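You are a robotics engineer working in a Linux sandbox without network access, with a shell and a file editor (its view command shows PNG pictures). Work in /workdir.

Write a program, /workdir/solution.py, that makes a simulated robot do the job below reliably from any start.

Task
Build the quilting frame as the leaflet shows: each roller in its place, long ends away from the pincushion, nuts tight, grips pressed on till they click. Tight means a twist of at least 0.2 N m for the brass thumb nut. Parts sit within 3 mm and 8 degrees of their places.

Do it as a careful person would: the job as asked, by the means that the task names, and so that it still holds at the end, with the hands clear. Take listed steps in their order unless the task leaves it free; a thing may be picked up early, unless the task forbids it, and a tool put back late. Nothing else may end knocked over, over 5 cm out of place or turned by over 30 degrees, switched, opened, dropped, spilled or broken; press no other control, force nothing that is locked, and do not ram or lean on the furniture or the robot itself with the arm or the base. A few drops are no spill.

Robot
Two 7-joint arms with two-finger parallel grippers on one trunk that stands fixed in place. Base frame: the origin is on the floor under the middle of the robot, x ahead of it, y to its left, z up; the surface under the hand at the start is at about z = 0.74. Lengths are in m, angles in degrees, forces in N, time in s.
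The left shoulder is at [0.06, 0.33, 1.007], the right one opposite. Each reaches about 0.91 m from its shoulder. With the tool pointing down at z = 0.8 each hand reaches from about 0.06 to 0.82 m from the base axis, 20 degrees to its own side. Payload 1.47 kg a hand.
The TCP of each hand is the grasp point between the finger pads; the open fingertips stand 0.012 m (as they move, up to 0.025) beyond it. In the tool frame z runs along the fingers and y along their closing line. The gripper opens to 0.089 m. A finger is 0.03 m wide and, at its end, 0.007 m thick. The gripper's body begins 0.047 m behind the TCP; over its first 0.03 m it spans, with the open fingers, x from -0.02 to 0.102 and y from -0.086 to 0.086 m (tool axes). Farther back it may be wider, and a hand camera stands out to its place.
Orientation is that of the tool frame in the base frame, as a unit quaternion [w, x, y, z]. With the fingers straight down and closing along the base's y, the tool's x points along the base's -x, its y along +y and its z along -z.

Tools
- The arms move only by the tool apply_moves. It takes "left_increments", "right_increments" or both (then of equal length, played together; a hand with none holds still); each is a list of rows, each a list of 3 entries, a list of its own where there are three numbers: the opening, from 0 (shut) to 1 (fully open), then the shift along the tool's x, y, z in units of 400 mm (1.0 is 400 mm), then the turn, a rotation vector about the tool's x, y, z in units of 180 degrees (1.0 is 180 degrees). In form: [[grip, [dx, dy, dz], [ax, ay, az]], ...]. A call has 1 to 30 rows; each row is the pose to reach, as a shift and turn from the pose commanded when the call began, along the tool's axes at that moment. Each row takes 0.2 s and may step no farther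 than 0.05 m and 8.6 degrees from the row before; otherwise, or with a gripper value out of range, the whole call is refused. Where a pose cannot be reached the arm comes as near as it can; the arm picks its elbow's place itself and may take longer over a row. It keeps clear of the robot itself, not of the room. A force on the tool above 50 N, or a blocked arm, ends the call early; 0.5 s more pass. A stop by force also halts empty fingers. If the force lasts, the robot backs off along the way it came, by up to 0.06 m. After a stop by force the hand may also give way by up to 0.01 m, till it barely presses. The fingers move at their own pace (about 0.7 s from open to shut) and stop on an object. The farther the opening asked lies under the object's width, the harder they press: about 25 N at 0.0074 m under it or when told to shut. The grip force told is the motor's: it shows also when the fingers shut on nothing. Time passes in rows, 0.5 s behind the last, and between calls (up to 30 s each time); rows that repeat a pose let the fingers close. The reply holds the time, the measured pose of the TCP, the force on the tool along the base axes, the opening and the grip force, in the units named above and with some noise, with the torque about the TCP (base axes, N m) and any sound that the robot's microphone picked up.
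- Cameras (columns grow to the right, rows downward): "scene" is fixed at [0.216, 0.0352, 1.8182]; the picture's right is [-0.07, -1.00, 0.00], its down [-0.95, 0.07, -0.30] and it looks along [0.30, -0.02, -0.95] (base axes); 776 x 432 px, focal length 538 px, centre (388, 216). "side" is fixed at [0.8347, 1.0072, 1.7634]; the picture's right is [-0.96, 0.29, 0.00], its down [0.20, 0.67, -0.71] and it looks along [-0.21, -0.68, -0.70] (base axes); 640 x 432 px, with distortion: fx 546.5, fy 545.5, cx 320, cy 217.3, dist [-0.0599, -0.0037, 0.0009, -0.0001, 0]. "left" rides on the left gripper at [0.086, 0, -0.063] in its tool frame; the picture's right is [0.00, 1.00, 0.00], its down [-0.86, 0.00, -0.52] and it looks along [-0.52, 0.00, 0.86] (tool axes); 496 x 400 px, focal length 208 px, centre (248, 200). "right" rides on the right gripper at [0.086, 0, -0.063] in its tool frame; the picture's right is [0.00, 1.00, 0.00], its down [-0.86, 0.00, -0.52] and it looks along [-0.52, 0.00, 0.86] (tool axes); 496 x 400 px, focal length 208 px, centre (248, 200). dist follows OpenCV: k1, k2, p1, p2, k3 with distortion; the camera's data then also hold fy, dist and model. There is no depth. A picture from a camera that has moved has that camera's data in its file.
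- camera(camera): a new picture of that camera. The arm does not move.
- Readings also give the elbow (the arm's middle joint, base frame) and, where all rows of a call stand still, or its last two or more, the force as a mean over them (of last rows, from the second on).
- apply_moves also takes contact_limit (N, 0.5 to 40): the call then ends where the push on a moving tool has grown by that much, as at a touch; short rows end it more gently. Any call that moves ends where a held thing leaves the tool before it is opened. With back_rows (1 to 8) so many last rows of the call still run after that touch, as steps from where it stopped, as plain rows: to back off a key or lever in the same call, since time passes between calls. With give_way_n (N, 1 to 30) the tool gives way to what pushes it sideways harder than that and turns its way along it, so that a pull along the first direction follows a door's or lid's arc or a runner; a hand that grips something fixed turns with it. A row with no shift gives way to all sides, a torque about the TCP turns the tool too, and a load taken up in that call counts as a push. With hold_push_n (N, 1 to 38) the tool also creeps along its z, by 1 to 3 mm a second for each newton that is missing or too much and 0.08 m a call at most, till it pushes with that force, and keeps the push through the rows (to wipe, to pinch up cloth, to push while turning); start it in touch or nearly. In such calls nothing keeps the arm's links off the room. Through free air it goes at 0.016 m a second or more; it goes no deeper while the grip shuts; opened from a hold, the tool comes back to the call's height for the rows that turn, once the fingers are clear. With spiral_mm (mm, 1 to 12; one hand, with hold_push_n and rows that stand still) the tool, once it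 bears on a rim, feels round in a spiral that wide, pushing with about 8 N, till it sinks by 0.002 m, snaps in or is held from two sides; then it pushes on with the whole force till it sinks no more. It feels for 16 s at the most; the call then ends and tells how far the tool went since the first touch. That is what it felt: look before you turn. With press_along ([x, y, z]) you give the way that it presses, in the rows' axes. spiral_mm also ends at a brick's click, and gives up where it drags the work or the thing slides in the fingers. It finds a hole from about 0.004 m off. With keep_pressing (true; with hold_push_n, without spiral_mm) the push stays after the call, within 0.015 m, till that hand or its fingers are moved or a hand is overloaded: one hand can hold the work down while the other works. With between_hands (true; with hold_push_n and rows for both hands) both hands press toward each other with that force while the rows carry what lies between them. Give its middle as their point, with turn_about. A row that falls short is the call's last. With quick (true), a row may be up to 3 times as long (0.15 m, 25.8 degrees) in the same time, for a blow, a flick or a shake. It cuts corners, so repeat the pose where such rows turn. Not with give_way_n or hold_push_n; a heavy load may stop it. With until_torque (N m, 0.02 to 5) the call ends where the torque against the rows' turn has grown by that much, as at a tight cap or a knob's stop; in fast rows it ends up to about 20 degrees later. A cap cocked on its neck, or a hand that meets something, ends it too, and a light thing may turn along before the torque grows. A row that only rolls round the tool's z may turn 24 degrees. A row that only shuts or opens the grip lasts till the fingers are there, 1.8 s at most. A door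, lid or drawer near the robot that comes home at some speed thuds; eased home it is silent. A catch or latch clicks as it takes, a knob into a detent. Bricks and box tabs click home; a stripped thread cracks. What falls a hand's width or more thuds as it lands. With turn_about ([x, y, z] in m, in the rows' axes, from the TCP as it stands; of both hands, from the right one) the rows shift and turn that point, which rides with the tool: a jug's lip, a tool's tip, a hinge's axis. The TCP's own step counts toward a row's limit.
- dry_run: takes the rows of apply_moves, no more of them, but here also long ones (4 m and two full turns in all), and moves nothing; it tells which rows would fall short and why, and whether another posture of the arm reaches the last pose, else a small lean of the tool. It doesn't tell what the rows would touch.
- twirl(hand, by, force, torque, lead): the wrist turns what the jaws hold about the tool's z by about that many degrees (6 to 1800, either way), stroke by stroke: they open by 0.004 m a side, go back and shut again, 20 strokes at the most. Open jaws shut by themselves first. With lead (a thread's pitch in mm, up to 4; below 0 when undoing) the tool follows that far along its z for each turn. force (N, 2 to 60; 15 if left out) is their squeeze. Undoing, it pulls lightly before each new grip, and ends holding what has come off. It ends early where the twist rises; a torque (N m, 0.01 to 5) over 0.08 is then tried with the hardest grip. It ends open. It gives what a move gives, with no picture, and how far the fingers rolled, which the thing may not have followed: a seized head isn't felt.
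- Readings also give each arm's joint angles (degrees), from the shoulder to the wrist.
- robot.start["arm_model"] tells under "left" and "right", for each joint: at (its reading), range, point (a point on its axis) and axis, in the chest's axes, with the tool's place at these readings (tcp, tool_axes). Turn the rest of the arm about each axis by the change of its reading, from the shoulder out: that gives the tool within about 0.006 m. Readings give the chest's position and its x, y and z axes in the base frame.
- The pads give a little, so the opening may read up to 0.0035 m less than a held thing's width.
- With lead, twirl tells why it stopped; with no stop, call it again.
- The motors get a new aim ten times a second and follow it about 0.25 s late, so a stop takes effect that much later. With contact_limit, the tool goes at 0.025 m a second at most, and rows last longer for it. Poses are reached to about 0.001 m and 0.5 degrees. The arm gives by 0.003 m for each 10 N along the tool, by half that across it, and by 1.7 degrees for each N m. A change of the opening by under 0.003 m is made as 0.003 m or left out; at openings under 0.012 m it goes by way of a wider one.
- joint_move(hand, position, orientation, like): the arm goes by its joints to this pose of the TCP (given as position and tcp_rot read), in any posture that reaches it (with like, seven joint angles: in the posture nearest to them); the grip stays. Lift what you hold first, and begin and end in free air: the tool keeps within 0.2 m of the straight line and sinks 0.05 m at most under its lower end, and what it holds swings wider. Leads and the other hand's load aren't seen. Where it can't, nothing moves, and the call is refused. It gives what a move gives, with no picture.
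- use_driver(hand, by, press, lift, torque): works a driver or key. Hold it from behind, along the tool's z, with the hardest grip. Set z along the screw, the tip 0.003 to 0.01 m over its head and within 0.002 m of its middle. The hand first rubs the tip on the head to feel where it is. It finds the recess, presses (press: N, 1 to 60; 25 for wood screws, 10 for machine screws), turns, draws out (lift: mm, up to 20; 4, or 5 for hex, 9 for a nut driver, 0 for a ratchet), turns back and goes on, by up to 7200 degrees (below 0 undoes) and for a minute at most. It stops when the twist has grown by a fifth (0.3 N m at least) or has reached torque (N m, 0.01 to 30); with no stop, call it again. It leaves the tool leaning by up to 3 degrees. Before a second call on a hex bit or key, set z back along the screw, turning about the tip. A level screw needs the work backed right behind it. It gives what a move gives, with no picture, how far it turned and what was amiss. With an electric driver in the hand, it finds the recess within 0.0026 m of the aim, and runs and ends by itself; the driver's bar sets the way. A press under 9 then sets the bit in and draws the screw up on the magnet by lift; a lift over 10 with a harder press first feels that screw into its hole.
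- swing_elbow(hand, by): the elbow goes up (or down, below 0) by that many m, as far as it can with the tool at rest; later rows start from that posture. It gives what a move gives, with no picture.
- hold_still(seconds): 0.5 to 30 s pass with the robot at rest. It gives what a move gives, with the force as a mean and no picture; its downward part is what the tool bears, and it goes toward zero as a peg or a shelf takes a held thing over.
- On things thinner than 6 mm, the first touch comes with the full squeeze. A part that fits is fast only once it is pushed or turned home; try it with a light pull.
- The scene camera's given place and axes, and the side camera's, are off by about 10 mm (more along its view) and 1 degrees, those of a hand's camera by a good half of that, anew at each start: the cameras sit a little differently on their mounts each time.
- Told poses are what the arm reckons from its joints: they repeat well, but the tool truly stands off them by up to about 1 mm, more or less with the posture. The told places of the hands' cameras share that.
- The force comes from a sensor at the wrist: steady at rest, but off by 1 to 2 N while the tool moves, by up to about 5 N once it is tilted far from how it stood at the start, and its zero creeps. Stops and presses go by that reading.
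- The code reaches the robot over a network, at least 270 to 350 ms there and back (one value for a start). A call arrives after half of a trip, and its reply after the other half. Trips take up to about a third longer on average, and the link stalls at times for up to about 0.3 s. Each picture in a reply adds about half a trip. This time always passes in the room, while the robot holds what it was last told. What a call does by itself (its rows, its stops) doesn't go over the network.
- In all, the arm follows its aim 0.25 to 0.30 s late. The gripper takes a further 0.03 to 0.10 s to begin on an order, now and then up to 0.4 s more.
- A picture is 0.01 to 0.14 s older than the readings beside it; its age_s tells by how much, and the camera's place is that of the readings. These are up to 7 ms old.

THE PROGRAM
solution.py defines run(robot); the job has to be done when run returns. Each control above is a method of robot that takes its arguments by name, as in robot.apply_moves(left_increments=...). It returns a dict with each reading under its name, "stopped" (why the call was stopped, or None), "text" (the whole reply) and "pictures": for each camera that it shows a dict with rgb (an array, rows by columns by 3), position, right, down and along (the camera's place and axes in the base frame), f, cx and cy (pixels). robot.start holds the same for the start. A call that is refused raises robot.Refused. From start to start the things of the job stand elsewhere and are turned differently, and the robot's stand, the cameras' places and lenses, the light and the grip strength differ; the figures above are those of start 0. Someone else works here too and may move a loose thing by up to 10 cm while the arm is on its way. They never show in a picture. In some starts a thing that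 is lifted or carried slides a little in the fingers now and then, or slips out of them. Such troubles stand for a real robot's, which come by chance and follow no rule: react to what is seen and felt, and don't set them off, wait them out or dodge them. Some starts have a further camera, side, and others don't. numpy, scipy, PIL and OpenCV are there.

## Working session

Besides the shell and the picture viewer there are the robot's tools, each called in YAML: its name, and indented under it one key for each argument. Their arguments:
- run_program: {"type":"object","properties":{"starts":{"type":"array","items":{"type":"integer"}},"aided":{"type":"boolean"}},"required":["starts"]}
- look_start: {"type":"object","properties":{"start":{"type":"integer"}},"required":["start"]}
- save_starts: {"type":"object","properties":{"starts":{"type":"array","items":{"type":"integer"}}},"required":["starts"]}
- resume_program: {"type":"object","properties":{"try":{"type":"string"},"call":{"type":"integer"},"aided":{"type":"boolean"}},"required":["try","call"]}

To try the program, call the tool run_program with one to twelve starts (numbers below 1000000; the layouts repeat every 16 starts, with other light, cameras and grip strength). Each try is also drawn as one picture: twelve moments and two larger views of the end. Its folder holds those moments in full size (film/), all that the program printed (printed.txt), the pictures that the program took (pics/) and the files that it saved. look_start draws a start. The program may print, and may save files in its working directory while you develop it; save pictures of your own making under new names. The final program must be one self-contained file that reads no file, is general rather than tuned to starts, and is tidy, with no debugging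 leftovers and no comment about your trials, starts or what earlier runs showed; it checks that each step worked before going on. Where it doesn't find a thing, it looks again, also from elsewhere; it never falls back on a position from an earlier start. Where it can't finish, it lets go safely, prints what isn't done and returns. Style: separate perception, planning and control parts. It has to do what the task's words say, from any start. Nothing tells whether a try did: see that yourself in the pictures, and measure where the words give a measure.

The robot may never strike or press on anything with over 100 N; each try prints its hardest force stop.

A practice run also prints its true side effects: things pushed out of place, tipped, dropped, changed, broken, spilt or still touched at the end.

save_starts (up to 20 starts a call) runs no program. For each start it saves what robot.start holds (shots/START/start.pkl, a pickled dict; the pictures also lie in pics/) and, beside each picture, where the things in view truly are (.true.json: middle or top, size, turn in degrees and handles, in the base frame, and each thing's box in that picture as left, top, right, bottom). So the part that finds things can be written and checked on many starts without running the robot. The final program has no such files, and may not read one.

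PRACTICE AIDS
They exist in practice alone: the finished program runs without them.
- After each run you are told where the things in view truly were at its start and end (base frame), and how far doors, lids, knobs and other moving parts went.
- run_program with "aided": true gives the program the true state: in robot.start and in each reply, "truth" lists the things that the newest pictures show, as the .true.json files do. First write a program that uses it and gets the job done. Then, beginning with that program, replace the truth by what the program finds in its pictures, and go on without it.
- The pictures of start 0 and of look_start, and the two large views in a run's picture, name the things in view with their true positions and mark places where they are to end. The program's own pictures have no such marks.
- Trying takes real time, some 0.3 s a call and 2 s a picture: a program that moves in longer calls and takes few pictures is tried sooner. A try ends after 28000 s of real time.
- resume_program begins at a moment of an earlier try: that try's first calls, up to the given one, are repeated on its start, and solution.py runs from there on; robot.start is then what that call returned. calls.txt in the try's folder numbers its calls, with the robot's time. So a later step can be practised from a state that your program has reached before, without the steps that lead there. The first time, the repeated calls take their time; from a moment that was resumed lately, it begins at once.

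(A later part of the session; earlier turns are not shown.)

```bash
cd /workdir && sed -n 1,420p src/8_job.py
```

```text
class Crew:
    """Both arms, and how they get about without touching anything."""

    def __init__(self, robot, scene):
        self.scene = scene
        self.arms = left, right = Arm(robot, "left"), Arm(robot, "right")
        left.other, right.other = right, left

    def swing(self, arm, joints, pose=None):
        arm.rise()
        if not arm.held and arm.asked_opening < FULL_OPENING:
            arm.set_opening(FULL_OPENING)
        route = Room(self.scene).route(arm, joints)
        if route is None:
            raise Setback(f"the {arm.side} arm has no clear way")
        for via in route[:-1]:
            arm.swing_to(via)
        arm.swing_to(joints, pose)

    def go_home(self, arm):
        if np.abs(arm.joints - arm.home).max() > 8:
            self.swing(arm, arm.home)

    def travel(self, arm, pose, joints):
        if not arm.other.engaged:
            self.go_home(arm.other)
        with contextlib.suppress(Refusal):
            return self.swing(arm, joints, pose)
        try:
            self.go_home(arm)
            self.swing(arm, joints, pose)
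        except Refusal:
            arm.refused.append(joints)
            raise

    def look_at(self, point, toward=0, height=0.25, arms=None):
        """Brings the arm that gets there best over a point, and gives that arm."""
        room = Room(self.scene)
        plans = {arm: plan_look(room, arm, point, toward, height) for arm in arms or self.arms}
        arm = min(plans, key=lambda arm: plans[arm][0])
        if plans[arm][0] >= IMPOSSIBLE:
            raise Setback("no camera gets over a place")
        self.travel(arm, *plans[arm][1:])
        return arm

    def come_clear(self):
        """Frees the hands from whatever they were at, and lifts them."""
        for arm in self.arms:
            arm.engaged = False
            arm.loosen()
            arm.rise()


class Scout:
    """Takes the hand cameras to where things can be seen."""

    def __init__(self, robot, crew):
        self.crew, self.scene = crew, crew.scene
        self.pictures = {arm: [dict(robot.start["pictures"][arm.side], tcp=arm.tcp)] for arm in crew.arms}
        self.angles = itertools.cycle((0, 50, -50, 20, 85, -25, -85))  # headings to look from

    def calibrated_views(self):
        for arm, pictures in self.pictures.items():
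            arm.mount = calibrate_mount(pictures)
        return [View(picture, arm.mount, FULL_OPENING, arm.side) for arm, pictures in self.pictures.items() for picture in pictures[1:]]

    def first_picture(self, arm, pose):
        """Takes a picture from high up. The right elbow, which may be near a wall, is drawn in before the hand turns."""
        drawn_in = [make_pose(pose[:3, 3] + (0.04, 0.04, 0), arm.pose[:3, :3])] if arm.side == "right" else []
        for target in drawn_in + [pose]:
            with contextlib.suppress(Setback):
                arm.swing_to(first_posture(arm, target), target)
        self.pictures[arm].append(arm.picture())

    def survey(self):
        """Finds how the cameras sit, then the mat, the base and the loose parts."""
        scene, (left, right) = self.scene, self.crew.arms
        for ahead, height, tilt in ((0.42, 1.05, 31), (0.46, 1.14, 31), (0.40, 1.12, 20), (0.48, 1.08, 38)):
            for arm, y in ((left, 0.28), (right, -0.20)):
                self.first_picture(arm, make_pose((ahead, y, height), tool_rotation(0, tilt)))
            views = self.calibrated_views()
            if scene.find_mat(views) and scene.find_base(views):
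                break
        else:
            raise Setback("the mat and the base are not to be seen")
        for arm in (right, left):
            arm.home = plan_home(Room(scene), arm)
        for arm, y in ((left, 0.33), (left, 0.12), (right, -0.10), (right, -0.31)):
            with contextlib.suppress(Setback):
                self.pictures[arm].append(self.crew.look_at(carry(scene.mat, (-0.15, y, 0)), arms=[arm]).picture())
        views = self.calibrated_views()
        scene.find_mat(views)
        scene.find_base(views)
        scene.find_parts(views)

    def search(self, kinds, everywhere):
        """Looks where a part was last seen, or all over the table, till no part of these kinds is missing."""
        scene, views = self.scene, []
        start = scene.mat[:3, 3] if scene.last_seen is None else scene.last_seen
        spots = [carry(scene.mat, (x, y, 0)) for x in (-0.15, 0.04) for y in (0.38, 0.13, -0.13, -0.38)]
        spots = sorted(spots, key=lambda spot: norm(spot - start)) * everywhere
        for point in [start] * 2 * (scene.last_seen is not None) + spots:
            if all(scene.missing(kind) <= 0 for kind in kinds):
                break
            with contextlib.suppress(Setback):
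                views = [self.crew.look_at(point * (1, 1, 0) + MAT * Z, next(self.angles)).look()] + views[:2]
                scene.track_frame(views[0])
                scene.forget_moved(views[0])
                scene.find_parts(views)
                if CHEEKS in kinds and scene.missing(CHEEKS) > 0:
                    scene.find_by_outline(views[0], CHEEKS)
        scene.last_seen = None

    def find_frame(self):
        """Makes sure of where the frame stands, from high up."""
        scene, views = self.scene, []
        for y, toward in ((0, 0), (0.1, 30), (-0.1, -30)):
            views.append(self.crew.look_at(scene.base[:3, 3] + (-0.06, y, 0), toward, 0.36).look())
            if scene.track_frame(views[-1]) or scene.find_base(views):
                return
        raise Setback("the base is not to be seen")

    def inspect(self, seat, allowed):
        """How far short of its seat a part is at the least, as seen from up to three sides; None if it is not there."""
        heights = []
        for toward in (0, 70, -70):
            with contextlib.suppress(Setback):
                point = carry(self.scene.base, seat.pose[:3, 3])
                view = self.crew.look_at(point - turn(Z, toward) @ X * 0.05, toward, 0.17).look()
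                self.scene.track_frame(view)
                height = self.scene.height_over_seat(view, seat)
                heights += [] if height is None else [height]
            if heights and min(heights) <= allowed:
                break
        return min(heights, default=None)


class Porter:
    """Takes parts from the table and sets them down on it."""

    def __init__(self, crew):
        self.crew, self.scene = crew, crew.scene
        self.origins = []  # where the held part came from, if it can go back there

    def sight_part(self, transfer):
        """Looks at a part from far and from near, and gives the transfer as it has to be for what was seen."""
        scene, arm, part, pick = self.scene, transfer.arm, transfer.part, transfer.pick
        self.crew.travel(arm, pick.above, pick.joints)
        far = arm.look()
        scene.forget_moved(far)
        scene.find_parts([far])
        if part not in scene.loose:
            raise Setback(f"a {part.kind.name} is not where it was")
        clearance = Room(scene).lifts([pick.tool], hand_points(FULL_OPENING))[0, -1] + 0.012
        arm.move(shifted(pick.tool, np.clip(clearance, 0.045, pick.above[2, 3] - pick.tool[2, 3]) * Z), wait=2)
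        others = [other for other in scene.loose if other is not part]
        seen = Examination(scene, [arm.look(), far], part.kind.upright, part.middle(), others).best(heading(part.pose[:3, 0]), part)
        if seen is None or seen.score < STILL_THERE:
            scene.loose.remove(part)
            raise Setback(f"a {part.kind.name} is not where it was")
        part.kind, part.pose = seen.kind, seen.pose
        revised = plan_transfer(Room(scene, part), [arm], part, transfer.goal, keep=pick.tool)
        if revised is None or revised.cost > transfer.cost + 20 or np.any(np.greater(gap(revised.pick.tool, pick.tool), (0.025, 25))):
            raise Setback(f"a {part.kind.name} lies otherwise than it seemed")
        return revised

    @staticmethod
    def close_on(arm, kind, opening):
        """Shuts the fingers, and opens them again if what they find is not as wide as the part."""
        arm.set_opening(0)
        found = abs(arm.opening - kind.width + 0.001) < 0.004
        if not found:
            arm.set_opening(max(opening, arm.opening + 0.006))
        return found

    def grasp(self, transfer):
        """Comes down round a part and closes on it. A touch does no harm if the pads are deep enough by then."""
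        arm, part, pick = transfer.arm, transfer.part, transfer.pick
        arm.move(make_pose((*pick.tool[:2, 3], arm.pose[2, 3]), pick.tool[:3, :3]), opening=pick.opening, wait=2)
        if arm.move(pick.tool, step=0.005, contact_limit=4):
            if arm.pose[2, 3] - pick.tool[2, 3] > max(0.003, part.kind.depth - pick.raised - 0.001):
                raise Setback(f"the hand met something over a {part.kind.name}")
            arm.shift(0.001 * Z)
        hold = inverse(arm.pose) @ pick.tool @ pick.hold
        hold[1, 3] = 0
        self.scene.loose.remove(part)
        if not self.close_on(arm, part.kind, pick.opening):
            raise Setback(f"the hand did not close on a {part.kind.name}")
        arm.held = Part(part.kind, hold)

    def take(self, transfer):
        """Takes a part and lifts it. Gives the visit with which it is to be put at its goal."""
        arm, self.scene.last_seen = transfer.arm, transfer.part.middle()
        try:
            transfer = self.sight_part(transfer)
            self.grasp(transfer)
        except Setback:
            self.scene.misses.append(transfer.pick.tool)
            raise
        on_frame = self.scene.ground(transfer.part.middle()) > MAT
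        self.origins = [] if on_frame else [transfer.part.pose]
        if on_frame:
            arm.rise()
        else:
            arm.move(shifted(arm.pose, 0.008 * Z), *plan_lift(Room(self.scene), arm))
        if not arm.held:
            self.scene.loose.append(transfer.part)
            raise Setback(f"a {transfer.part.kind.name} is stuck")
        return transfer.place

    def drag(self, drag):
        """Presses the shut fingertips lightly on a part and draws it along. Where it ends up has to be seen."""
        arm, tool = drag.arm, drag.pick.tool
        self.crew.travel(arm, drag.pick.above, drag.pick.joints)
        self.scene.loose.remove(drag.part)
        self.scene.last_seen = drag.part.middle()
        arm.move(shifted(tool, 0.025 * Z), opening=0, wait=3)
        if not arm.move(shifted(tool, -0.006 * Z), step=0.002, contact_limit=2) or arm.pose[2, 3] > tool[2, 3] + 0.010:
            raise Setback(f"the fingertips did not find a {drag.part.kind.name}")
        arm.wipe(drag.goal.pose[:3, 3] - drag.part.pose[:3, 3], 3)
        arm.rise()

    def set_down(self, arm, goal, place):
        """Puts the held part on a free spot of the mat."""
        kind = arm.held.kind
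        self.crew.travel(arm, place.above, place.joints)
        view = arm.look()
        arm.held.pose = held_pose(view, arm.held)
        self.scene.forget_moved(view, arm.held)
        tool = shifted(aligned(arm.pose, arm.held, goal.pose), place.raised * Z)
        arm.move(shifted(tool, 0.05 * Z))
        if arm.move(shifted(tool, -0.001 * Z), step=0.005, contact_limit=3) and arm.pose[2, 3] > tool[2, 3] + 0.009:
            self.scene.misses.append(tool)
            self.origins = []
            raise Setback(f"the spot for a {kind.name} is not free")
        self.scene.loose.append(Part(kind, goal.pose))
        arm.let_go()

    def put_away(self, arm):
        """Sets the held part down on a free spot that is easy to get at."""
        plan = plan_put_away(Room(self.scene), arm, self.origins)
        if plan is None:
            raise Setback(f"there is no free spot for a {arm.held.kind.name}")
        self.set_down(arm, *plan)

    def hand_over(self, arm, giving):
        """Holds a fallen part out to the other hand, which takes it the right way up and sets it down."""
        other, taking, (kind, frame) = arm.other, giving.onward, arm.held.kind.fallen
        self.crew.travel(arm, giving.tool, giving.joints)
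        arm.engaged = True
        self.crew.travel(other, taking.above, taking.joints)
        arm.held.pose = held_pose(arm.look(), arm.held)
        pose = arm.pose @ arm.held.pose @ frame
        tool = shifted(taking.tool, carry(pose, (held_at(kind, taking.hold), 0, 0)) - carry(taking.tool @ taking.hold, (held_at(kind, taking.hold), 0, 0)))
        other.move(tool @ make_pose(-0.04 * Z), opening=taking.opening)
        if other.move(tool, step=0.005, contact_limit=4) or not self.close_on(other, kind, taking.opening):
            other.move(taking.above)
            raise Setback(f"the {kind.name} was not handed over")
        other.held, arm.held, arm.engaged = Part(kind, inverse(other.pose) @ pose), None, False
        arm.set_opening(giving.opening)
        arm.shift(-HANDOVER_STAND_OFF * arm.pose[:3, 2])
        self.put_away(other)


class TapPattern:
    """Offsets on a square grid, the likeliest first. The aim is less sure, by a stretch, along the line of sight."""

    def __init__(self, pitch, stretch, count):
        self.untried = list(pitch * np.array(list(itertools.product(range(-6, 7), repeat=2))))
        self.stretch, self.count = stretch, count
        self.tried, self.heights = [], []

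    def note(self, height):
        """Takes down where the last tap ended."""
        self.heights.append(height)

    def centre(self):
        """A tap that sank a little deeper than most has met the hole's edge, so the search goes on round it."""
        sank = self.heights and min(self.heights) < np.median(self.heights) - 0.0006
        return self.tried[int(np.argmin(self.heights))] if sank else 0

    def __iter__(self):
        for _ in range(self.count):
            distances = np.linalg.norm((np.array(self.untried) - self.centre()) / (self.stretch, 1), axis=1)
            self.tried.append(self.untried.pop(int(distances.argmin())))
            yield self.tried[-1]


class Fitter:
    """Puts held parts on the frame."""

    def __init__(self, crew, scout):
        self.crew, self.scout, self.scene = crew, scout, crew.scene

    def aim(self, arm, seat):
        """Sees the held part and its seat in one picture, and gives the tool's pose with the part on the seat."""
        view = arm.look()
        arm.held.pose = held_pose(view, arm.held)
        hiding = [(seat.kind.shape, view.tool @ arm.held.pose)]
        if not self.scene.track_frame(view, hiding):
            raise FrameLost("the base is not where it was")
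        return aligned(arm.pose, arm.held, self.scene.locate(view, seat, hiding))

    @staticmethod
    def feel_in(arm, tool, way, entry, depth, pattern):
        """Taps round the aim till the part goes on by a depth, and gives the aim that worked."""
        across = unit(np.cross(np.cross(way, tool[:3, 1]), way))
        along, level = np.cross(way, across), entry
        for a, b in pattern:
            aim = shifted(tool, a * along + b * across)
            back = shifted(arm.pose, (level + 0.0025 - (arm.pose[:3, 3] - tool[:3, 3]) @ way) * way)
            inward = [shifted(aim, d * way) for d in np.arange(level + 0.0025, entry - depth - 0.0014, -0.0015)]
            if not arm.play([back, inward[0]] + inward, contact_limit=2.5):
                return aim
            reached = (arm.pose[:3, 3] - tool[:3, 3]) @ way
            if reached < entry - depth + 0.002:
                return aim
            pattern.note(reached)
            level = max(reached, entry - 0.002)
        arm.shift(0.015 * way, step=0.005)
        raise Setback(f"the {arm.held.kind.name} does not go on")

    @staticmethod
    def slide_home(arm, tool):
        """Lowers a part that has gone on; where it binds, the hand gives way to the side."""
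        for limit in (4, 5, 7, 10):
            free = arm.force
            if not arm.move(tool, step=0.005, contact_limit=limit) or arm.pose[2, 3] - tool[2, 3] < 0.003:
                return
            tool = shifted(tool, np.clip(0.0005 * (arm.force - free), -0.0015, 0.0015) * (1, 1, 0))
        raise Setback(f"the {arm.held.kind.name} binds")

    def lower_on(self, arm, seat, tool):
        """Puts a part on from above and lets it go."""
        kind = seat.kind
        arm.move(make_pose((*tool[:2, 3], arm.pose[2, 3]), tool[:3, :3]), step=0.01)
        if kind in ROLLERS + (PINCUSHION,):
            if arm.move(shifted(tool, (seat.entry + 0.016) * Z), step=0.005, wait=2, contact_limit=4):
                raise Setback(f"the {kind.name} met something on its way down")
            tool = self.aim(arm, seat)
        arm.move(shifted(tool, (seat.entry + 0.005) * Z), step=0.005, contact_limit=3)
        if kind in ROLLERS:
            tool = self.feel_in(arm, tool, Z, seat.entry, seat.entry - 0.001, TapPattern(0.0015, 2, 21))
        elif kind is PINCUSHION:
            tool = self.feel_in(arm, tool, Z, seat.entry, 0.0015, TapPattern(0.0025, 1.5, 13))
        else:
            tool = self.feel_in(arm, tool, Z, seat.entry, min(0.010, seat.entry - 0.009), TapPattern(0.0012, 1.8, 33))
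        raised = Room(self.scene).squeeze([tool], kind.width + 0.006)[0][0]
        self.slide_home(arm, shifted(tool, (seat.drop if kind is NUTS else min(raised, seat.drop)) * Z))
        arm.let_go()

    @contextlib.contextmanager
    def backed(self, arm, seat, way):
        """Has the other hand stand behind the short end of the roller that a grip goes on."""
        other, arm.engaged = arm.other, True
        backstop = plan_backstop(Room(self.scene), other, self.scene.base @ make_pose((ROLLER_X, seat.pose[1, 3], AXLE_Z)))
        if backstop is None:
            raise Setback("no hand can back the roller")
        self.crew.travel(other, backstop.above, backstop.joints)
        other.set_opening(0)
        other.move(shifted(backstop.tool, 0.03 * Z))
        try:
            if other.move(backstop.tool, step=0.005, contact_limit=4):
                raise Setback("the hand met something behind the roller")
            if not other.shift(0.022 * way, step=0.0015, contact_limit=2):
                raise Setback("the hand did not find the roller's short end")
            yield
        finally:
            arm.engaged = False
            other.shift(-0.012 * way, step=0.005)
            other.rise()

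    def press_on(self, arm, seat, tool, way):
        """Presses a grip on its axle till it clicks, and lets it go."""
        with self.backed(arm, seat, way):
            ready = shifted(tool, (seat.entry + 0.018) * way)
            arm.move(make_pose((*ready[:2, 3], arm.pose[2, 3]), ready[:3, :3]))
            if arm.move(ready, step=0.005, wait=2, contact_limit=4):
                raise Setback("the grip met something on its way down")
            tool = self.aim(arm, seat)
            arm.move(shifted(tool, (seat.entry + 0.005) * way), step=0.005, contact_limit=3)
            self.feel_in(arm, tool, way, seat.entry, 0.007, TapPattern(0.0014, 2.1, 37))
            try:
                if not any(arm.press(way, force) for force in (22, 28, 33)):
                    print("A grip was pressed on without a click being heard.")
            finally:
                arm.let_go(way)

    def plan(self, arm, seat):
        place = plan_place(Room(self.scene), arm, arm.held, seat_goal(self.scene, seat))
        if place is None:
            raise Setback(f"the {seat.kind.name} cannot be put on as it is held")
        return place

    def bring(self, arm, seat, place, way):
        """Takes the held part over its seat and aims. If either has shifted, the hand comes to it anew."""
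        for _ in range(3):
            self.crew.travel(arm, place.above, place.joints)
            arm.move(first_look(place.tool, arm.held, way), step=0.005, wait=3, contact_limit=4)
            try:
                tool = self.aim(arm, seat)
                if np.all(np.less(gap(tool, place.tool), (0.02, 8))):
                    return tool
            except FrameLost:
                self.scout.find_frame()
            place = self.plan(arm, seat)
        raise Setback(f"the {seat.kind.name} does not line up with its seat")

    def check(self, arm, seat):
        """Sees that a part is on its seat. One that hangs above it counts as loose again."""
        scene, allowed = self.scene, 0.015 if seat.kind is NUTS else 0.005
        view = arm.look()
        scene.track_frame(view, [(seat.kind.shape, scene.base @ seat.pose)])
        height = scene.height_over_seat(view, seat)
        if height is None or height > allowed:
            height = self.scout.inspect(seat, allowed)
        if height is None:
            scene.last_seen = carry(scene.base, seat.pose[:3, 3])
```

```bash
cd /workdir && sed -n 420,640p src/8_job.py
```

```text
            scene.last_seen = carry(scene.base, seat.pose[:3, 3])
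            raise Setback(f"the {seat.kind.name} is not on its seat")
        if height > allowed and seat.kind is not GRIPS:
            scene.loose.append(Part(seat.kind, shifted(scene.base @ seat.pose, height * Z)))
            raise Setback(f"the {seat.kind.name} hangs above its seat")
        scene.filled.append(seat)

    def fit(self, arm, seat, place):
        """Puts the held part on its seat, with a fresh look and plan after a setback, and checks that it is there."""
        for _ in range(2):
            way = self.scene.base[:3, :3] @ seat.pose[:3, 2]
            tool = self.bring(arm, seat, place, way)
            try:
                self.press_on(arm, seat, tool, way) if seat.kind is GRIPS else self.lower_on(arm, seat, tool)
            except Setback as setback:
                print(f"Setback: {setback}.")
                self.crew.come_clear()
            if not arm.held:
                return self.check(arm, seat)
            place = self.plan(arm, seat)
        raise Setback(f"the {seat.kind.name} has to be taken anew")


class NutRunner:
    """Runs a nut down its stud, stroke by stroke, till it bears the twist that is asked for."""
    PITCH, TIGHT, MOST_TURNS = 0.001, 0.22, 9

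    def __init__(self, crew, seat):
        self.crew, self.scene, self.seat = crew, crew.scene, seat
        self.nut = self.seat_point() + NUT_START * Z
        self.strokes = plan_strokes(Room(self.scene, seat), crew.arms, self.seat_point())
        if self.strokes is None:
            raise Setback("no hand can turn a nut")
        self.arm, self.toward = self.strokes.arm, self.strokes.middle

    def seat_point(self):
        return carry(self.scene.base, self.seat.pose[:3, 3])

    def pose(self, toward, rise=0.0):
        return shifted(stroke_pose(self.nut, toward, self.strokes.tilt), rise * Z)

    def swivel(self, end, opening, pause, rise=0.0, lead=0.0, **options):
        """Waits so many rows for the fingers, and then turns about the stud. Tells whether a twist ended the turn."""
        start, step = self.toward, 20 if self.strokes.tilt == 0 else 12
        headings = np.linspace(start, end, 2 + int(abs(end - start) / step))
        rows = [self.pose(toward, rise + lead * (toward - start) / 360) for toward in headings]
        stopped = self.arm.play(rows[:1] * pause + rows[1:], opening, quick=True, **options)
        self.toward = end + wrap(heading(np.cross(self.arm.pose[:3, 1], -Z)) - end)
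        return stopped

    def swivel_back(self, rise=0.0, height_spread=0.002):
        """Turns the open hand back to where a stroke begins, and sees the nut from both ends of the way."""
        self.swivel(self.toward, STROKE_OPENING, 3, rise)
        views = [self.arm.look()]
        self.swivel(self.strokes.first, STROKE_OPENING, 0, rise)
        self.arm.play([self.arm.pose] * 2)
        self.nut = locate_nut(views + [self.arm.look()], self.nut, height_spread)

    def approach(self):
        """Brings the open fingers down round the nut."""
        arm, strokes, rise = self.arm, self.strokes, 0.022
        above = travel_pose(self.pose(self.toward))
        cost, joints = Room(self.scene).posture(arm, above, strokes.joints, 30)
        self.crew.travel(arm, above, joints if cost < IMPOSSIBLE else strokes.joints)
        arm.move(self.pose(self.toward, rise), opening=STROKE_OPENING, wait=2)
        if not self.scene.track_frame(arm.look()):
            raise FrameLost("the base is not where it was")
        self.nut = self.seat_point() + NUT_START * Z
        self.swivel(max(strokes.last, strokes.first - 90), STROKE_OPENING, 0, rise)
        self.swivel_back(rise, 0.004)
        self.nut[2] = min(self.nut[2], self.seat_point()[2] + NUT_START)
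        arm.move(self.pose(self.toward, rise))
        if arm.move(self.pose(self.toward), step=0.005, contact_limit=4) and gap(arm.pose, self.pose(self.toward))[0] > 0.003:
            raise Setback("the hand met something at a nut")

    def run_down(self):
        """Turns till the twist ends a stroke with the nut down on the bar. Every few strokes it looks where the nut is."""
        first, last, lowest = self.strokes.first, self.strokes.last, self.seat_point()[2]
        for count in range(int(self.MOST_TURNS * 360 / (first - last))):
            twisted = self.swivel(last, 0, 3, lead=self.PITCH, until_torque=self.TIGHT)
            self.nut[2] = max(self.nut[2] - self.PITCH * (first - self.toward) / 360, lowest - 0.001)
            if count % 4 and not twisted:
                self.swivel(first, STROKE_OPENING, 2)
                continue
            self.swivel_back()
            if twisted and self.nut[2] < lowest + 0.0025:
                return
        raise Setback("a nut does not come tight")

    def run(self):
        """Does the nut up. A last stroke, in which the pads slip, gives it all the twist that they can."""
        self.approach()
        self.run_down()
        self.swivel(max(self.strokes.last, self.toward - 70), 0, 4)
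        self.swivel(self.toward, STROKE_OPENING, 4)
        self.arm.shift(0.03 * Z, step=0.01, wait=2)
        self.scene.track_frame(self.arm.look())


class Job:
    """Does the steps of the leaflet in their order."""

    def __init__(self, robot):
        self.scene, self.steps = Scene(), leaflet_steps()
        self.crew = Crew(robot, self.scene)
        self.scout = Scout(robot, self.crew)
        self.porter, self.fitter = Porter(self.crew), Fitter(self.crew, self.scout)
        self.tight = []  # the seats of the nuts that are done up

    def open_seats(self, seats):
        return [seat for seat in seats if seat not in self.scene.filled]

    def persist(self, action, done, patience):
        """Repeats an action till something is done, and tells whether it is."""
        setback = None
        while patience > 0 and not done():
            patience -= 0.5
            try:
                if setback:
                    self.recover(setback)
                setback = None
                action()
            except Setback as trouble:
                print(f"Setback: {trouble}.")
                setback, patience = trouble, patience - trouble.gravity
        return done()

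    def recover(self, setback):
        """Frees and empties the hands, and makes sure of what a setback has put in doubt."""
        if isinstance(setback, Slip):
            self.scene.last_seen = setback.point
        self.empty_hands()
        if isinstance(setback, FrameLost):
            self.scout.find_frame()

    def empty_hands(self):
        self.crew.come_clear()
        for arm in self.crew.arms:
            if arm.held:
                self.porter.put_away(arm)

    def next_transfer(self, seats):
        """Plans the next transfer, and looks for parts as far as it has to. What cannot be taken is looked at afresh."""
        scene, kinds = self.scene, {seat.kind for seat in seats}
        for everywhere in (False, True):
            self.scout.search(kinds, everywhere)
            transfer = plan_next(scene, self.crew.arms, seats)
            if transfer:
                return transfer
            scene.loose = [part for part in scene.loose if part.kind.upright not in kinds]
        raise Impasse(f"no {seats[0].kind.name} can be taken")

    def move_a_part(self, seats):
        """Takes one part to one of these seats, or to a spot from which it can get there."""
        transfer = self.next_transfer(self.open_seats(seats))
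        if isinstance(transfer, Drag):
            return self.porter.drag(transfer)
        arm, goal, place = transfer.arm, transfer.goal, self.porter.take(transfer)
        if place.onward:
            self.porter.hand_over(arm, place)
        elif goal.seat:
            self.fitter.fit(arm, goal.seat, place)
        else:
            self.porter.set_down(arm, goal, place)

    def do_up(self, seat):
        NutRunner(self.crew, seat).run()
        self.tight.append(seat)

    def build(self):
        self.scout.survey()
        for seats in self.steps:
            if not self.persist(functools.partial(self.move_a_part, seats), lambda: not self.open_seats(seats), 16 + 3 * len(seats)):
                return
            for seat in seats if seats[0].kind is NUTS else ():
                if not self.persist(functools.partial(self.do_up, seat), lambda: seat in self.tight, 4):
                    self.crew.come_clear()

    def withdraw(self):
        """Lets go safely and takes the hands away."""
        if self.scene.base is not None:
            self.persist(self.empty_hands, lambda: not any(arm.held for arm in self.crew.arms), 4)
            for arm in self.crew.arms:
                with contextlib.suppress(Setback):
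                    arm.loosen()
                    self.crew.go_home(arm)

    def undone(self):
        seats = [seat for seats in self.steps for seat in seats]
        lacking = [f"a {seat.kind.name} is not on" for seat in self.open_seats(seats)]
        return lacking + ["a nut is not tight" for seat in seats if seat.kind is NUTS and seat not in self.tight]


def run(robot):
    job = Job(robot)
    try:
        job.build()
    except Setback as setback:
        print(f"The job cannot go on: {setback}.")
    finally:
        job.withdraw()
    print(f"Not done: {', '.join(job.undone())}." if job.undone() else "The frame is built.")
```

```bash
cd /workdir && cat src/7_arm.py && grep -n "PALM_SOLIDS\|HOUSING" src/*.py
```

```text
# ======================================================================================
# Control
# ======================================================================================

class Setback(Exception):
    """A step did not work; it may be tried again."""
    gravity = 1  # how much of the patience with a step it uses up


class Refusal(Setback):
    """The robot would not make a move."""


class Slip(Setback):
    """A part has left the hand at a point."""

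    def __init__(self, message, point):
        super().__init__(message)
        self.point = point


class FrameLost(Setback):
    """The frame does not show where it was."""


class Impasse(Setback):
    """No part for a step can be found and taken."""
    gravity = 5


class Arm:
    """Moves one arm and keeps its latest readings."""

    def __init__(self, robot, side):
        self.robot, self.side = robot, side
        self.kinematics = Kinematics(robot.start, side)
        self.mount = Mount()
        self.asked_opening = FULL_OPENING
        self.held = None  # the part in the hand, with its pose in the tool's frame
        self.other = None
        self.engaged = False  # whether it has to stay where it is while the other arm works
        self.refused = []  # postures that the robot would not go to
        self.read(robot.start)
        self.home = self.joints
        self.free_force = self.force  # what the sensor read when the hand was last in free air

    def read(self, reply):
        def own(name):
            return np.array(reply[f"{self.side}_{name}"])

        self.tcp = own("position")  # as measured; the pose is the commanded one wherever that is known
        self.pose = make_pose(self.tcp, Rotation.from_quat(np.roll(own("tcp_rot"), -1)).as_matrix())
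        self.joints, self.opening = own("joint angles"), float(own("opening"))
        self.force, self.torque = own("ft_force"), own("torque")
        self.heard = " ".join(line for line in reply["text"].splitlines() if line.startswith("heard"))

    def call(self, control, **arguments):
        """Runs a control of the robot and tells why it was stopped, if it was."""
        try:
            reply = getattr(self.robot, control)(**arguments)
        except self.robot.Refused as refusal:
            raise Refusal(f"the {self.side} arm refused a move: {refusal}") from refusal
        self.read(reply)
        if reply["stopped"]:
            self.other.read(reply)
        if self.held and self.opening < self.held.kind.width - 0.007:
            lost, self.held = self.held, None
            raise Slip(f"the {lost.kind.name} slipped out of the {self.side} hand", carry(self.pose, lost.middle()))
        return reply["stopped"]

    def load_points(self):
        return carry(self.held.pose, part_points(self.held.kind)) if self.held else np.zeros((0, 3))

    def row(self, pose, opening):
        step = inverse(self.pose) @ pose
        return [float(np.clip(opening / FULL_OPENING, 0, 1)), (step[:3, 3] / 0.4).tolist(), (turn_vector(step[:3, :3]) / 180).tolist()]

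    def send(self, poses, **options):
        return self.call("apply_moves", **{f"{self.side}_increments": [self.row(pose, self.asked_opening) for pose in poses]}, **options)

    def play(self, poses, opening=None, **options):
        """Plays one row for each pose. Tells whether it ended at a touch or a twist; any other stop is a setback."""
        self.asked_opening = self.asked_opening if opening is None else opening
        for k in range(0, len(poses), 30):
            start, rows = self.pose, poses[k:k + 30]
            stopped = self.send(rows, **options)
            if stopped and "row's line" in stopped:
                self.pose = nearest_on_way([start] + rows, self.pose[:3, 3])
            if stopped and "contact_limit" not in options and not ("until_torque" in options and "torque" in stopped):
                raise Setback(f"the {self.side} arm was {stopped}")
            if stopped:
                return True
            if gap(self.pose, rows[-1])[0] > 0.012:
                raise Setback(f"the {self.side} arm fell short")
            self.pose = rows[-1]
        return False

    def move(self, *targets, step=0.025, wait=0, **options):
        """Goes straight from pose to pose, by a step a row at most, and then waits for so many rows."""
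        poses = []
        for start, target in zip((self.pose,) + targets, targets):
            distance, angle = gap(start, target)
            count = max(1, int(np.ceil(max(distance / step, angle / 7))))
            poses += [between(start, target, (k + 1) / count) for k in range(count)]
        return self.play(poses + poses[-1:] * wait, **options)

    def shift(self, by, **options):
        return self.move(shifted(self.pose, by), **options)

    def set_opening(self, opening):
        self.play([self.pose] * 2, opening)

    def press(self, way, force):
        """Pushes against a way with a force and takes the push back again. Tells whether something clicked."""
        idle = self.force
        self.send([self.pose] * 15, hold_push_n=force, press_along=(self.pose[:3, :3].T @ -way).tolist())
        clicked = "snap" in self.heard or "click" in self.heard
        for _ in range(6):
            push = (self.force - idle) @ way
            if push > 2:
                self.send([shifted(self.pose, 0.0007 * push * share * way) for share in (0.33, 0.67, 1, 1)])
        return clicked

    def wipe(self, by, force):
        """Goes sideways while it presses down with a force."""
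        rows = [shifted(self.pose, share * by) for share in np.r_[0, 0, 0, np.linspace(0, 1, 9)]]
        self.send(rows, hold_push_n=force, press_along=(self.pose[:3, :3].T @ -Z).tolist())

    def let_go(self, way=Z):
        """Opens a little and draws back."""
        self.held = None
        self.set_opening(self.opening + 0.006)
        self.shift(0.03 * way, step=0.01, wait=2)

    def loosen(self):
        """Opens the fingers a little if they squeeze something that is not theirs to carry."""
        if not self.held and self.opening > self.asked_opening + 0.003:
            self.set_opening(self.opening + 0.008)

    def rise(self):
        """Goes straight up till the hand and its load can pass over everything. A load that is stuck is let go."""
        start, above = self.pose, travel_pose(self.pose, self.load_points())
        if above[2, 3] < start[2, 3] + 0.002:
            return
        first = shifted(start, min(0.006, above[2, 3] - start[2, 3]) * Z)
        if not self.held:
            self.move(first, above)
        elif self.move(first, wait=2) or self.free_force[2] - self.force[2] > 5 or self.move(above, step=0.005, contact_limit=5):
            self.shift(-0.002 * Z)
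            self.let_go()
            self.rise()

    def joint_move(self, joints, pose):
        quaternion = np.roll(Rotation.from_matrix(pose[:3, :3]).as_quat(), 1)
        return self.call("joint_move", hand=self.side, position=pose[:3, 3].tolist(), orientation=quaternion.tolist(), like=joints.tolist())

    def swing_to(self, joints, pose=None, halvings=2):
        """Goes to a posture by the joints, in shorter swings if need be, and back again if something is in the way."""
        before = self.joints, self.pose
        pose = self.kinematics.forward(joints) if pose is None else pose
        try:
            stopped = self.joint_move(joints, pose)
        except Refusal:
            if not halvings:
                raise
            self.swing_to((self.joints + joints) / 2, None, halvings - 1)
            return self.swing_to(joints, pose, halvings - 1)
        if stopped:
            self.joint_move(*before)
        if stopped or gap(self.pose, pose)[0] > 0.012:
            raise Setback(f"the {self.side} arm did not arrive: {stopped}")
        self.pose, self.free_force = pose, self.force

    def picture(self):
        return dict(self.robot.camera(camera=self.side)["pictures"][self.side], tcp=self.tcp)

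    def look(self):
        view = View(self.picture(), self.mount, self.opening, self.side)
        self.pose = view.tool
        return view
src/2_models.py:30:HOUSING = Solid((-0.039, -0.062, -0.150), (0.039, 0.062, -0.080))
src/2_models.py:31:PALM_SOLIDS = (HOUSING, Solid((-0.020, -0.045, -0.085), (0.020, 0.045, -0.047)),
src/3_perception.py:33:        self.fingers = self.silhouette(finger_solids(opening) + [HOUSING], self.tool)
src/3_perception.py:71:        for solid in finger_solids(self.opening) + [HOUSING]:
src/6_planning.py:18:    bulk = [Solid(s.centre - s.half - 0.002, s.centre + s.half + 0.002, s.axis) for s in fingers[4:] + list(PALM_SOLIDS)]
```

```bash
cd /workdir && sed -n 1,330p src/6_planning.py
```

```text
MARGINS = np.array([0.001, 0.003, 0.006, 0.012])  # gaps between the hand and other things
MARGIN_COSTS = np.array([0, 5.0, 1.5, 0.4])
TRAVEL_HEIGHT = MAT + STUD_TOP + 0.027
EASY_POSTURE, POSTURE_SCALE = np.array([20, 0, 0, 100, 0, 60, 0]), np.array([70, 80, 70, 200, 70, 200, 250])
IMPOSSIBLE = 1e3
ASKEW_COST = 25  # for putting a part on that was not lying flat when it was taken
STROKE_OPENING, HANDOVER_OPENING, HANDOVER_STAND_OFF = 0.035, 0.050, 0.15
LONGEST_STROKE, DRAG_LENGTH = 168, 0.025
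FINGER_TAPER = 0.5  # how fast a finger's bulk grows from its tip


@functools.lru_cache(maxsize=32)
def hand_points(opening):
    """Points on the surface of the hand. All but the fingers' ends are given some extra room."""
    fingers = finger_solids(opening)
    bulk = [Solid(s.centre - s.half - 0.002, s.centre + s.half + 0.002, s.axis) for s in fingers[4:] + list(PALM_SOLIDS)]
    backs = [(x, side * (opening / 2 + 0.007 + FINGER_TAPER * up), tip_length(opening) - up)
             for x in np.linspace(-0.016, 0.016, 9) for side in (1, -1) for up in np.arange(0.002, 0.045, 0.003)]
    return np.float32(np.concatenate([s.skin(0.004) for s in fingers[:4]] + [s.skin(0.007) for s in bulk] + [backs]))


@functools.lru_cache(maxsize=None)
def part_points(kind):
    return np.concatenate([solid.skin(0.008) for solid in kind.shape.solids])


def easy_postures(arm, pose):
    """The postures for a pose, with costs for being near a joint's limit, stretched out, unusual or refused before."""
    joints = arm.kinematics.postures(pose, 7)
    spare = np.minimum(arm.kinematics.limits[:, 1] - joints, joints - arm.kinematics.limits[:, 0])
    cost = (np.maximum(0, 30 - spare) ** 2).sum(1) / 200 + np.maximum(0, 52 - joints[:, 3]) ** 2 / 100
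    for refused in arm.refused:
        cost += 12 * (np.abs(joints - refused).max(1) < 30)
    return joints, cost + (((joints - EASY_POSTURE) / POSTURE_SCALE) ** 2).sum(1)


def first_posture(arm, pose):
    """A posture for a pose while the room is unknown: on its way the arm swings out no farther than it has to."""
    joints, cost = easy_postures(arm, pose)
    plain = np.abs(joints[:, [0, 4]]).max(1) < 75
    centres, radii = arm.kinematics.spheres(np.linspace(arm.joints, joints[plain], 9))
    rightmost = (radii - centres[..., 1]).max(-1)
    outward = np.maximum(0, rightmost.max(0) - np.maximum(rightmost[0], 0.46)) + np.maximum(0, rightmost[-1] - 0.45) / 20
    sinking = np.maximum(0, min(arm.pose[2, 3], pose[2, 3]) - centres[:, :, -1, 2].min(0))
    return joints[plain][np.argmin(cost[plain] + 2000 * (outward + sinking))]


def terraces(solid, pose):
    """Heights, with the outlines of flat layers up to them, that together cover a solid from above."""
    points = carry(pose, solid.corners)
    top = points[:, 2].max()
    if solid.axis is None or abs(pose[2, solid.axis]) > 0.05:
        return [(top, points)]
    levels = top - solid.half[solid.across[0]] * np.array([2.1, 0.7, 0.4, 0.2, 0])
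    return [(high, points[points[:, 2] > low - 0.002]) for low, high in zip(levels, levels[1:])]


class Room:
    """What the hands and the arms have to keep clear of. Grips on the frame leave room for each other by design."""

    def __init__(self, scene, *without):
        self.scene, self.grid = scene, scene.grid(0.0015)
        things = [(BASE, scene.base)] + ([] if scene.rack is None else [(RACK, scene.rack)])
        things += [(part.kind.shape, part.pose) for part in scene.loose if part not in without]
        things += [(seat.kind.shape, scene.base @ seat.pose) for seat in scene.filled if seat not in without and seat.kind is not GRIPS]
        layers = [layer for shape, pose in things for solid in shape.solids for layer in terraces(solid, pose)]
        tops = np.zeros(self.grid.size, np.float32)
        for height, points in sorted(layers + terraces(RING, scene.base), key=lambda layer: layer[0]):
            self.grid.paint(tops, points, height)
        cells = self.grid.points(0)
        ground = np.float32(np.maximum(scene.ground(cells, 0.002), np.minimum(MAT, scene.ground(cells, 0.006))) + 0.0015)
        self.heights = np.stack([np.maximum(ground, cv2.dilate(tops, disc(round(m / self.grid.cell))) + m / 2) for m in MARGINS], -1)

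    def free_space(self, points):
        """The distance from the leaflet, which leans back behind the mat, and from the wall to the mat's right."""
        x, y, z = np.moveaxis(carry(inverse(self.scene.mat), points), -1, 0)
        leaflet = np.maximum(0.9 * (MAT_HALF[0] + 0.005 + 0.45 * z - x), np.abs(y) - 0.33)
        return np.minimum(leaflet, y + MAT_HALF[1] + 0.2)

    def lifts(self, poses, points):
        """For each pose and each margin, by how much the points have to be raised to keep that margin."""
        lifts = []
        for pose in poses:
            placed = points @ np.float32(pose[:3, :3].T) + np.float32(pose[:3, 3])
            low = placed[placed[:, 2] < max(TRAVEL_HEIGHT + 0.03, placed[:, 2].min() + 0.01)]
            lift = (self.heights[self.grid.cells(low)] - low[:, 2:]).max(0)
            lifts.append(np.where(self.free_space(placed[::7]).min() < MARGINS, IMPOSSIBLE, lift))
        return np.array(lifts)

    def squeeze(self, poses, opening):
        """For each pose how far the hand has to be raised to touch nothing, and a cost for how narrow it then is."""
        lifts = self.lifts(poses, hand_points(opening))
        raised = np.maximum(lifts[:, 0], 0)
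        return raised, (lifts > raised[:, None] + MARGINS / 2 + 1e-4) @ MARGIN_COSTS

    def arm_gaps(self, arm, joints, other_joints):
        """How near each posture comes to the room, the things on the table, the shoulders' columns and the other arm."""
        centres, radii = arm.kinematics.spheres(joints)
        links, link_radii = centres[..., :-2, :], radii[:-2]
        beside_frame = np.abs(carry(inverse(self.scene.base), links)[..., :2]) - BOARD_HALF
        frame = np.maximum(beside_frame.max(-1), links[..., 2] - MAT - STUD_TOP)
        room = np.minimum(np.minimum(self.free_space(links), frame), links[..., 2] - MAT - LEG) - link_radii
        from_shoulders = centres[..., 4:, None, :] - np.array([arm.kinematics.shoulder, arm.other.kinematics.shoulder])
        from_shoulders[..., 2] = np.maximum(from_shoulders[..., 2], 0)
        column = np.linalg.norm(from_shoulders, axis=-1).min(-1) - radii[4:] - 0.085
        others, other_radii = arm.other.kinematics.spheres(other_joints)
        apart = np.linalg.norm(centres[..., None, :] - others, axis=-1) - radii[:, None] - other_radii
        return np.minimum(np.minimum(room.min(-1), column.min(-1)), apart.min((-1, -2)))

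    def posture(self, arm, pose, near=None, pull=90.0):
        """The cost and the joint angles of the best posture for a pose."""
        joints, cost = easy_postures(arm, pose)
        if not len(joints):
            return IMPOSSIBLE, None
        if near is not None:
            cost += (((joints - near) / pull) ** 2).sum(1)
        likely = np.argsort(cost)[:120:2]
        gaps = self.arm_gaps(arm, joints[likely], arm.other.joints if arm.other.engaged else arm.other.home)
        cost = cost[likely] + 60 * np.maximum(0, 0.04 - gaps) + IMPOSSIBLE * (gaps < 0.005)
        return cost.min(), joints[likely[cost.argmin()]]

    def clear_way(self, arm, start, end):
        """Whether the arm, its hand and its load keep clear while the joints go straight to other angles."""
        way = np.linspace(start, end, 3 + int(np.abs(end - start).max() / 6))
        points = np.float32(np.r_[hand_points(FULL_OPENING)[::5], arm.load_points()])
        lifts = self.lifts([arm.kinematics.forward(joints) for joints in way], points)[:, 2]
        gaps = self.arm_gaps(arm, way, arm.other.joints)
        return lifts[1:-1].max() < max(-0.012, lifts[0]) and gaps[1:].min() > min(0, gaps[0] - 0.005)

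    def vias(self, arm, end):
        """Postures above and nearer to the robot than the straight way to another one."""
        first, last, vias = arm.kinematics.forward(arm.joints), arm.kinematics.forward(end), []
        for rise, back, share in itertools.product((0.06, 0.13), (0.03, 0.11), (0.5, 0.2, 0.8, 0, 1)):
            joints = arm.joints + share * (end - arm.joints)
            pose = arm.kinematics.forward(joints)
            pose[:3, 3] = between(first, last, share)[:3, 3] + rise * Z - back * X
            cost, via = self.posture(arm, pose, joints, 30)
            vias += [via] * bool(cost < IMPOSSIBLE)
        return vias + [arm.home]

    def route(self, arm, end):
        """The fewest postures that lead to another one through free air, or None."""
        if self.clear_way(arm, arm.joints, end):
            return [end]
        ways, unreached = [[arm.joints]], dict(enumerate(self.vias(arm, end)))
        for way in ways:
            for k in [k for k, via in unreached.items() if self.clear_way(arm, way[-1], via)]:
                ways.append(way + [unreached.pop(k)])
                if self.clear_way(arm, ways[-1][-1], end):
                    return ways[-1][1:] + [end]
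        return None


def equivalents(kind, pose):
    """The poses in which a part looks the same and its y axis is about level."""
    x, _, z = pose[:3, :3].T
    if kind in ROLLERS:
        across = unit(np.cross(Z, x))
        return [make_pose(pose[:3, 3], np.c_[x, across, np.cross(x, across)])]
    if kind.fallen:
        return [pose]
    if not kind.long and abs(z[2]) < np.cos(np.radians(10)):
        across = unit(np.cross(Z, z))
        pose = make_pose(pose[:3, 3], np.c_[np.cross(across, z), across, z])
    step = 180 if kind.long or abs(z[2]) < np.cos(np.radians(10)) else 15
    poses = [pose @ make_pose(ORIGIN, turn(Z, spin)) for spin in range(0, 360, step)]
    if kind in (LEGS, BARS):
        poses += [p @ turned(np.eye(4), turn(Y, 180), kind.middle) for p in poses]
        poses = [p for p in poses if p[2, 2] > -0.5]
    return [p for p in poses if abs(p[2, 1]) < 0.5]


def biting(kind, pose, tilt, toward, along, aside=None):
    """The tool's pose with the part between the pads, so far along it, and the fingers leaning by tilt from straight down.

    The pads' middle lies aside from the part; if nothing else is asked, so that their low corner stays off the ground.
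    """
    square = pose @ make_pose((along, 0, kind.bite), tool_rotation(toward))
    tool = square @ make_pose(ORIGIN, turn(Y, tilt - tilt_of(square)))
    aside = 0.008 * np.clip(tilt / 25, -1, 1) if aside is None else aside
    return tool @ make_pose((aside, 0, kind.depth - tip_length(kind.width)))


def travel_pose(tool, load=()):
    """The pose straight above at which the hand and its load pass over everything."""
    lowest = carry(tool, np.r_[hand_points(FULL_OPENING)[::5], np.reshape(load, (-1, 3))])[:, 2].min()
    return shifted(tool, (TRAVEL_HEIGHT - min(lowest, tool[2, 3] + 0.024 * tool[2, 2])) * Z)


def plan_lift(room, arm):
    """Poses that take a load up. Where there is room and reach they first take it away from the table's edge."""
    tool, load, mat = arm.pose, arm.load_points(), room.scene.mat
    above = travel_pose(tool, load)
    inward = max(0, 0.06 - MAT_HALF[0] - carry(inverse(mat) @ tool, load.mean(0))[0]) * mat[:3, 0]
    if norm(inward) < 0.01 or room.posture(arm, shifted(above, inward), arm.joints, 40)[0] > 12:
        return [above]
    points = np.float32(np.r_[hand_points(arm.opening), load])
    for height in np.arange(0.02, above[2, 3] - tool[2, 3], 0.02):
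        way = [shifted(tool, height * Z), shifted(tool, (height + 0.01) * Z + inward), shifted(above, inward)]
        if room.lifts([between(*way[:2], share) for share in np.linspace(0, 1, 10)], points)[:, -1].max() < 0:
            return way
    return [above]


@dataclass
class Visit:
    """A pose for the tool, and the posture in which to come down to it."""
    tool: np.ndarray
    cost: float
    opening: float
    hold: np.ndarray  # the part's pose in the tool's frame
    raised: float = 0.0
    above: np.ndarray = None
    joints: np.ndarray = None
    onward: "Visit" = None  # at a handover, the other hand's visit


@dataclass
class Goal:
    """Where a part is to be put: a seat on the frame, or a free spot on the mat."""
    pose: np.ndarray
    drop: float = 0.003
    seat: Seat = None


def seat_goal(scene, seat):
    return Goal(scene.base @ seat.pose, seat.drop, seat)


@dataclass
class Transfer:
    """How an arm takes a part and puts it at a goal. The cost includes a move that has to follow."""
    arm: object
    part: Part
    goal: Goal
    pick: Visit
    place: Visit
    cost: float


class Drag(Transfer):
    """A transfer in which shut fingertips press on a part and draw it along the ground."""


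def reachable(room, arm, kind, visits, bound=IMPOSSIBLE, keep=None):
    """The cheapest of some visits once the arm's postures count too. With keep, straying from that pose costs."""
    def price(visit):
        return visit.cost + (0 if keep is None else np.dot(gap(keep, visit.tool), (150, 1 / 6)))

    best = None
    for visit in sorted(visits, key=price):
        cost = price(visit)
        if cost + 0.3 >= bound:
            break
        low_cost, low = room.posture(arm, visit.tool, None if keep is None else arm.joints, 40)
        if cost + low_cost < bound:
            above = travel_pose(visit.tool, carry(visit.hold, part_points(kind)))
            high_cost, joints = room.posture(arm, above, low, 40)
            if cost + max(low_cost, high_cost) < bound:
                bound = cost + max(low_cost, high_cost)
                best = replace(visit, cost=bound, above=above, joints=joints)
    return best


def spare_side(part):
    """How much of a part's sides over the usual bite is straight enough for a shallow pinch."""
    kind, up = part.kind, np.sign(part.pose[2, 2])
    if kind in ROLLERS or abs(part.pose[2, 2]) < 0.95:
        return 0.0
    widest = max(kind.shape.solids, key=lambda solid: (solid.half[1], solid.centre[2]))
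    return max(0.0, up * (widest.centre[2] - kind.bite) + widest.half[2] - 0.003)


def possible_picks(room, part):
    """Ways to take a part, grouped by how they hold it. Pinches off the pads' middle or by their very tips cost more."""
    kind, groups = part.kind, {}
    tilts = (-15, 0, 10, 20, 30, 40) if kind.long else (-24, -19, -14, 0, 10, 20, 30, 40, 55, 70)
    alongs = (0, 0.02, -0.02, 0.04, -0.04, 0.07, -0.07) if kind.long else (0,)
    options = list(itertools.product(equivalents(kind, part.pose), tilts, (0, 180) if kind in ROLLERS or kind.fallen else (0,), alongs))
    manners = [(0.016, None, 0), (0.008, None, 2)] + [(0.008, aside, 5) for aside in (-0.010, 0.010) if not kind.long]
    for spare, aside, extra in manners if options else ():
        tools = [biting(kind, *option, aside) for option in options]
        for (frame, tilt, _, along), tool, raised, narrow in zip(options, tools, *room.squeeze(tools, kind.width + spare)):
            tool = shifted(tool, raised * Z)
            hold = inverse(tool) @ frame
            bite = carry(hold, (along, 0, kind.bite))
            short = bite[2] + 0.0008 - tip_length(kind.width)
            if abs(bite[0]) < 0.0115 and short < spare_side(part) * (abs(tilt) < 25):
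                missed = sum(distance < 0.012 and angle < 20 for distance, angle in (gap(tool, miss) for miss in room.scene.misses))
                cost = narrow + extra + 400 * raised + 7 * (short > 0) + (tilt / 28) ** 2 + 70 * abs(along) + 6 * missed
                key = along, aside, short > 0, *np.round(hold[:3, 0 if kind in ROLLERS else 2] * 8), *np.round(hold[:3, 0] * kind.long)
                groups.setdefault(key, []).append(Visit(tool, cost, kind.width + spare, hold, raised))
    return sorted(groups.values(), key=lambda group: min(visit.cost for visit in group))


def held_at(kind, hold):
    """How far along a part the fingers are."""
    return carry(inverse(hold), tip_length(kind.width) * Z)[0]


def possible_places(room, kind, hold, goal):
    """Ways to put a held part at a goal. A long part goes on the frame only when held near its middle."""
    tools = [pose @ inverse(hold) for pose in equivalents(kind, goal.pose)]
    tools = [tool for tool in tools if -26 < tilt_of(tool) < 82]
    if not tools or (goal.seat and abs(held_at(kind, hold)) > 0.05):
        return []
    opening = kind.width + 0.006
    return [Visit(tool, narrow + 100 * raised + (tilt_of(tool) / 40) ** 2, opening, hold, raised)
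            for tool, raised, narrow in zip(tools, *room.squeeze(tools, opening)) if raised <= goal.drop]


def plan_handover(room, arm, held, bound):
    """Where to hold out a fallen part so that the other hand can take it the right way up, or None."""
    (kind, frame), other, best = held.kind.fallen, arm.other, None
    in_hand, at = held.pose @ frame, held_at(held.kind, held.pose)
    own_hand = KDTree(carry(inverse(in_hand), hand_points(held.kind.width + 0.02)))
    takings = [biting(kind, np.eye(4), 0, toward, at + side * 0.055) for side in (1, -1) for toward in (0, 180) if side * at < 0.01]
    takings = [taking for taking in takings if own_hand.query(carry(taking, hand_points(HANDOVER_OPENING)), distance_upper_bound=0.01)[0].min() > 0.008]
    for (x, z), lean, yaw in itertools.product(((0.45, 1.0), (0.51, 1.02)), (45, 90), (0, 180)):
        pose = make_pose((x, 0, z), turn(X, lean * arm.kinematics.outward) @ turn(Z, yaw))
        tool = pose @ inverse(in_hand)
        cost, joints = room.posture(arm, tool) if tool[2, 2] < 0.1 and tool[1, 2] * arm.kinematics.outward < 0 else (IMPOSSIBLE, None)
        for taking in takings if cost < bound else ():
            near_cost, near = room.posture(other, pose @ taking)
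            above = pose @ taking @ make_pose(-HANDOVER_STAND_OFF * Z)
            far_cost, far = room.posture(other, above, near, 40)
            if cost + max(near_cost, far_cost) < bound:
                bound = cost + max(near_cost, far_cost)
```

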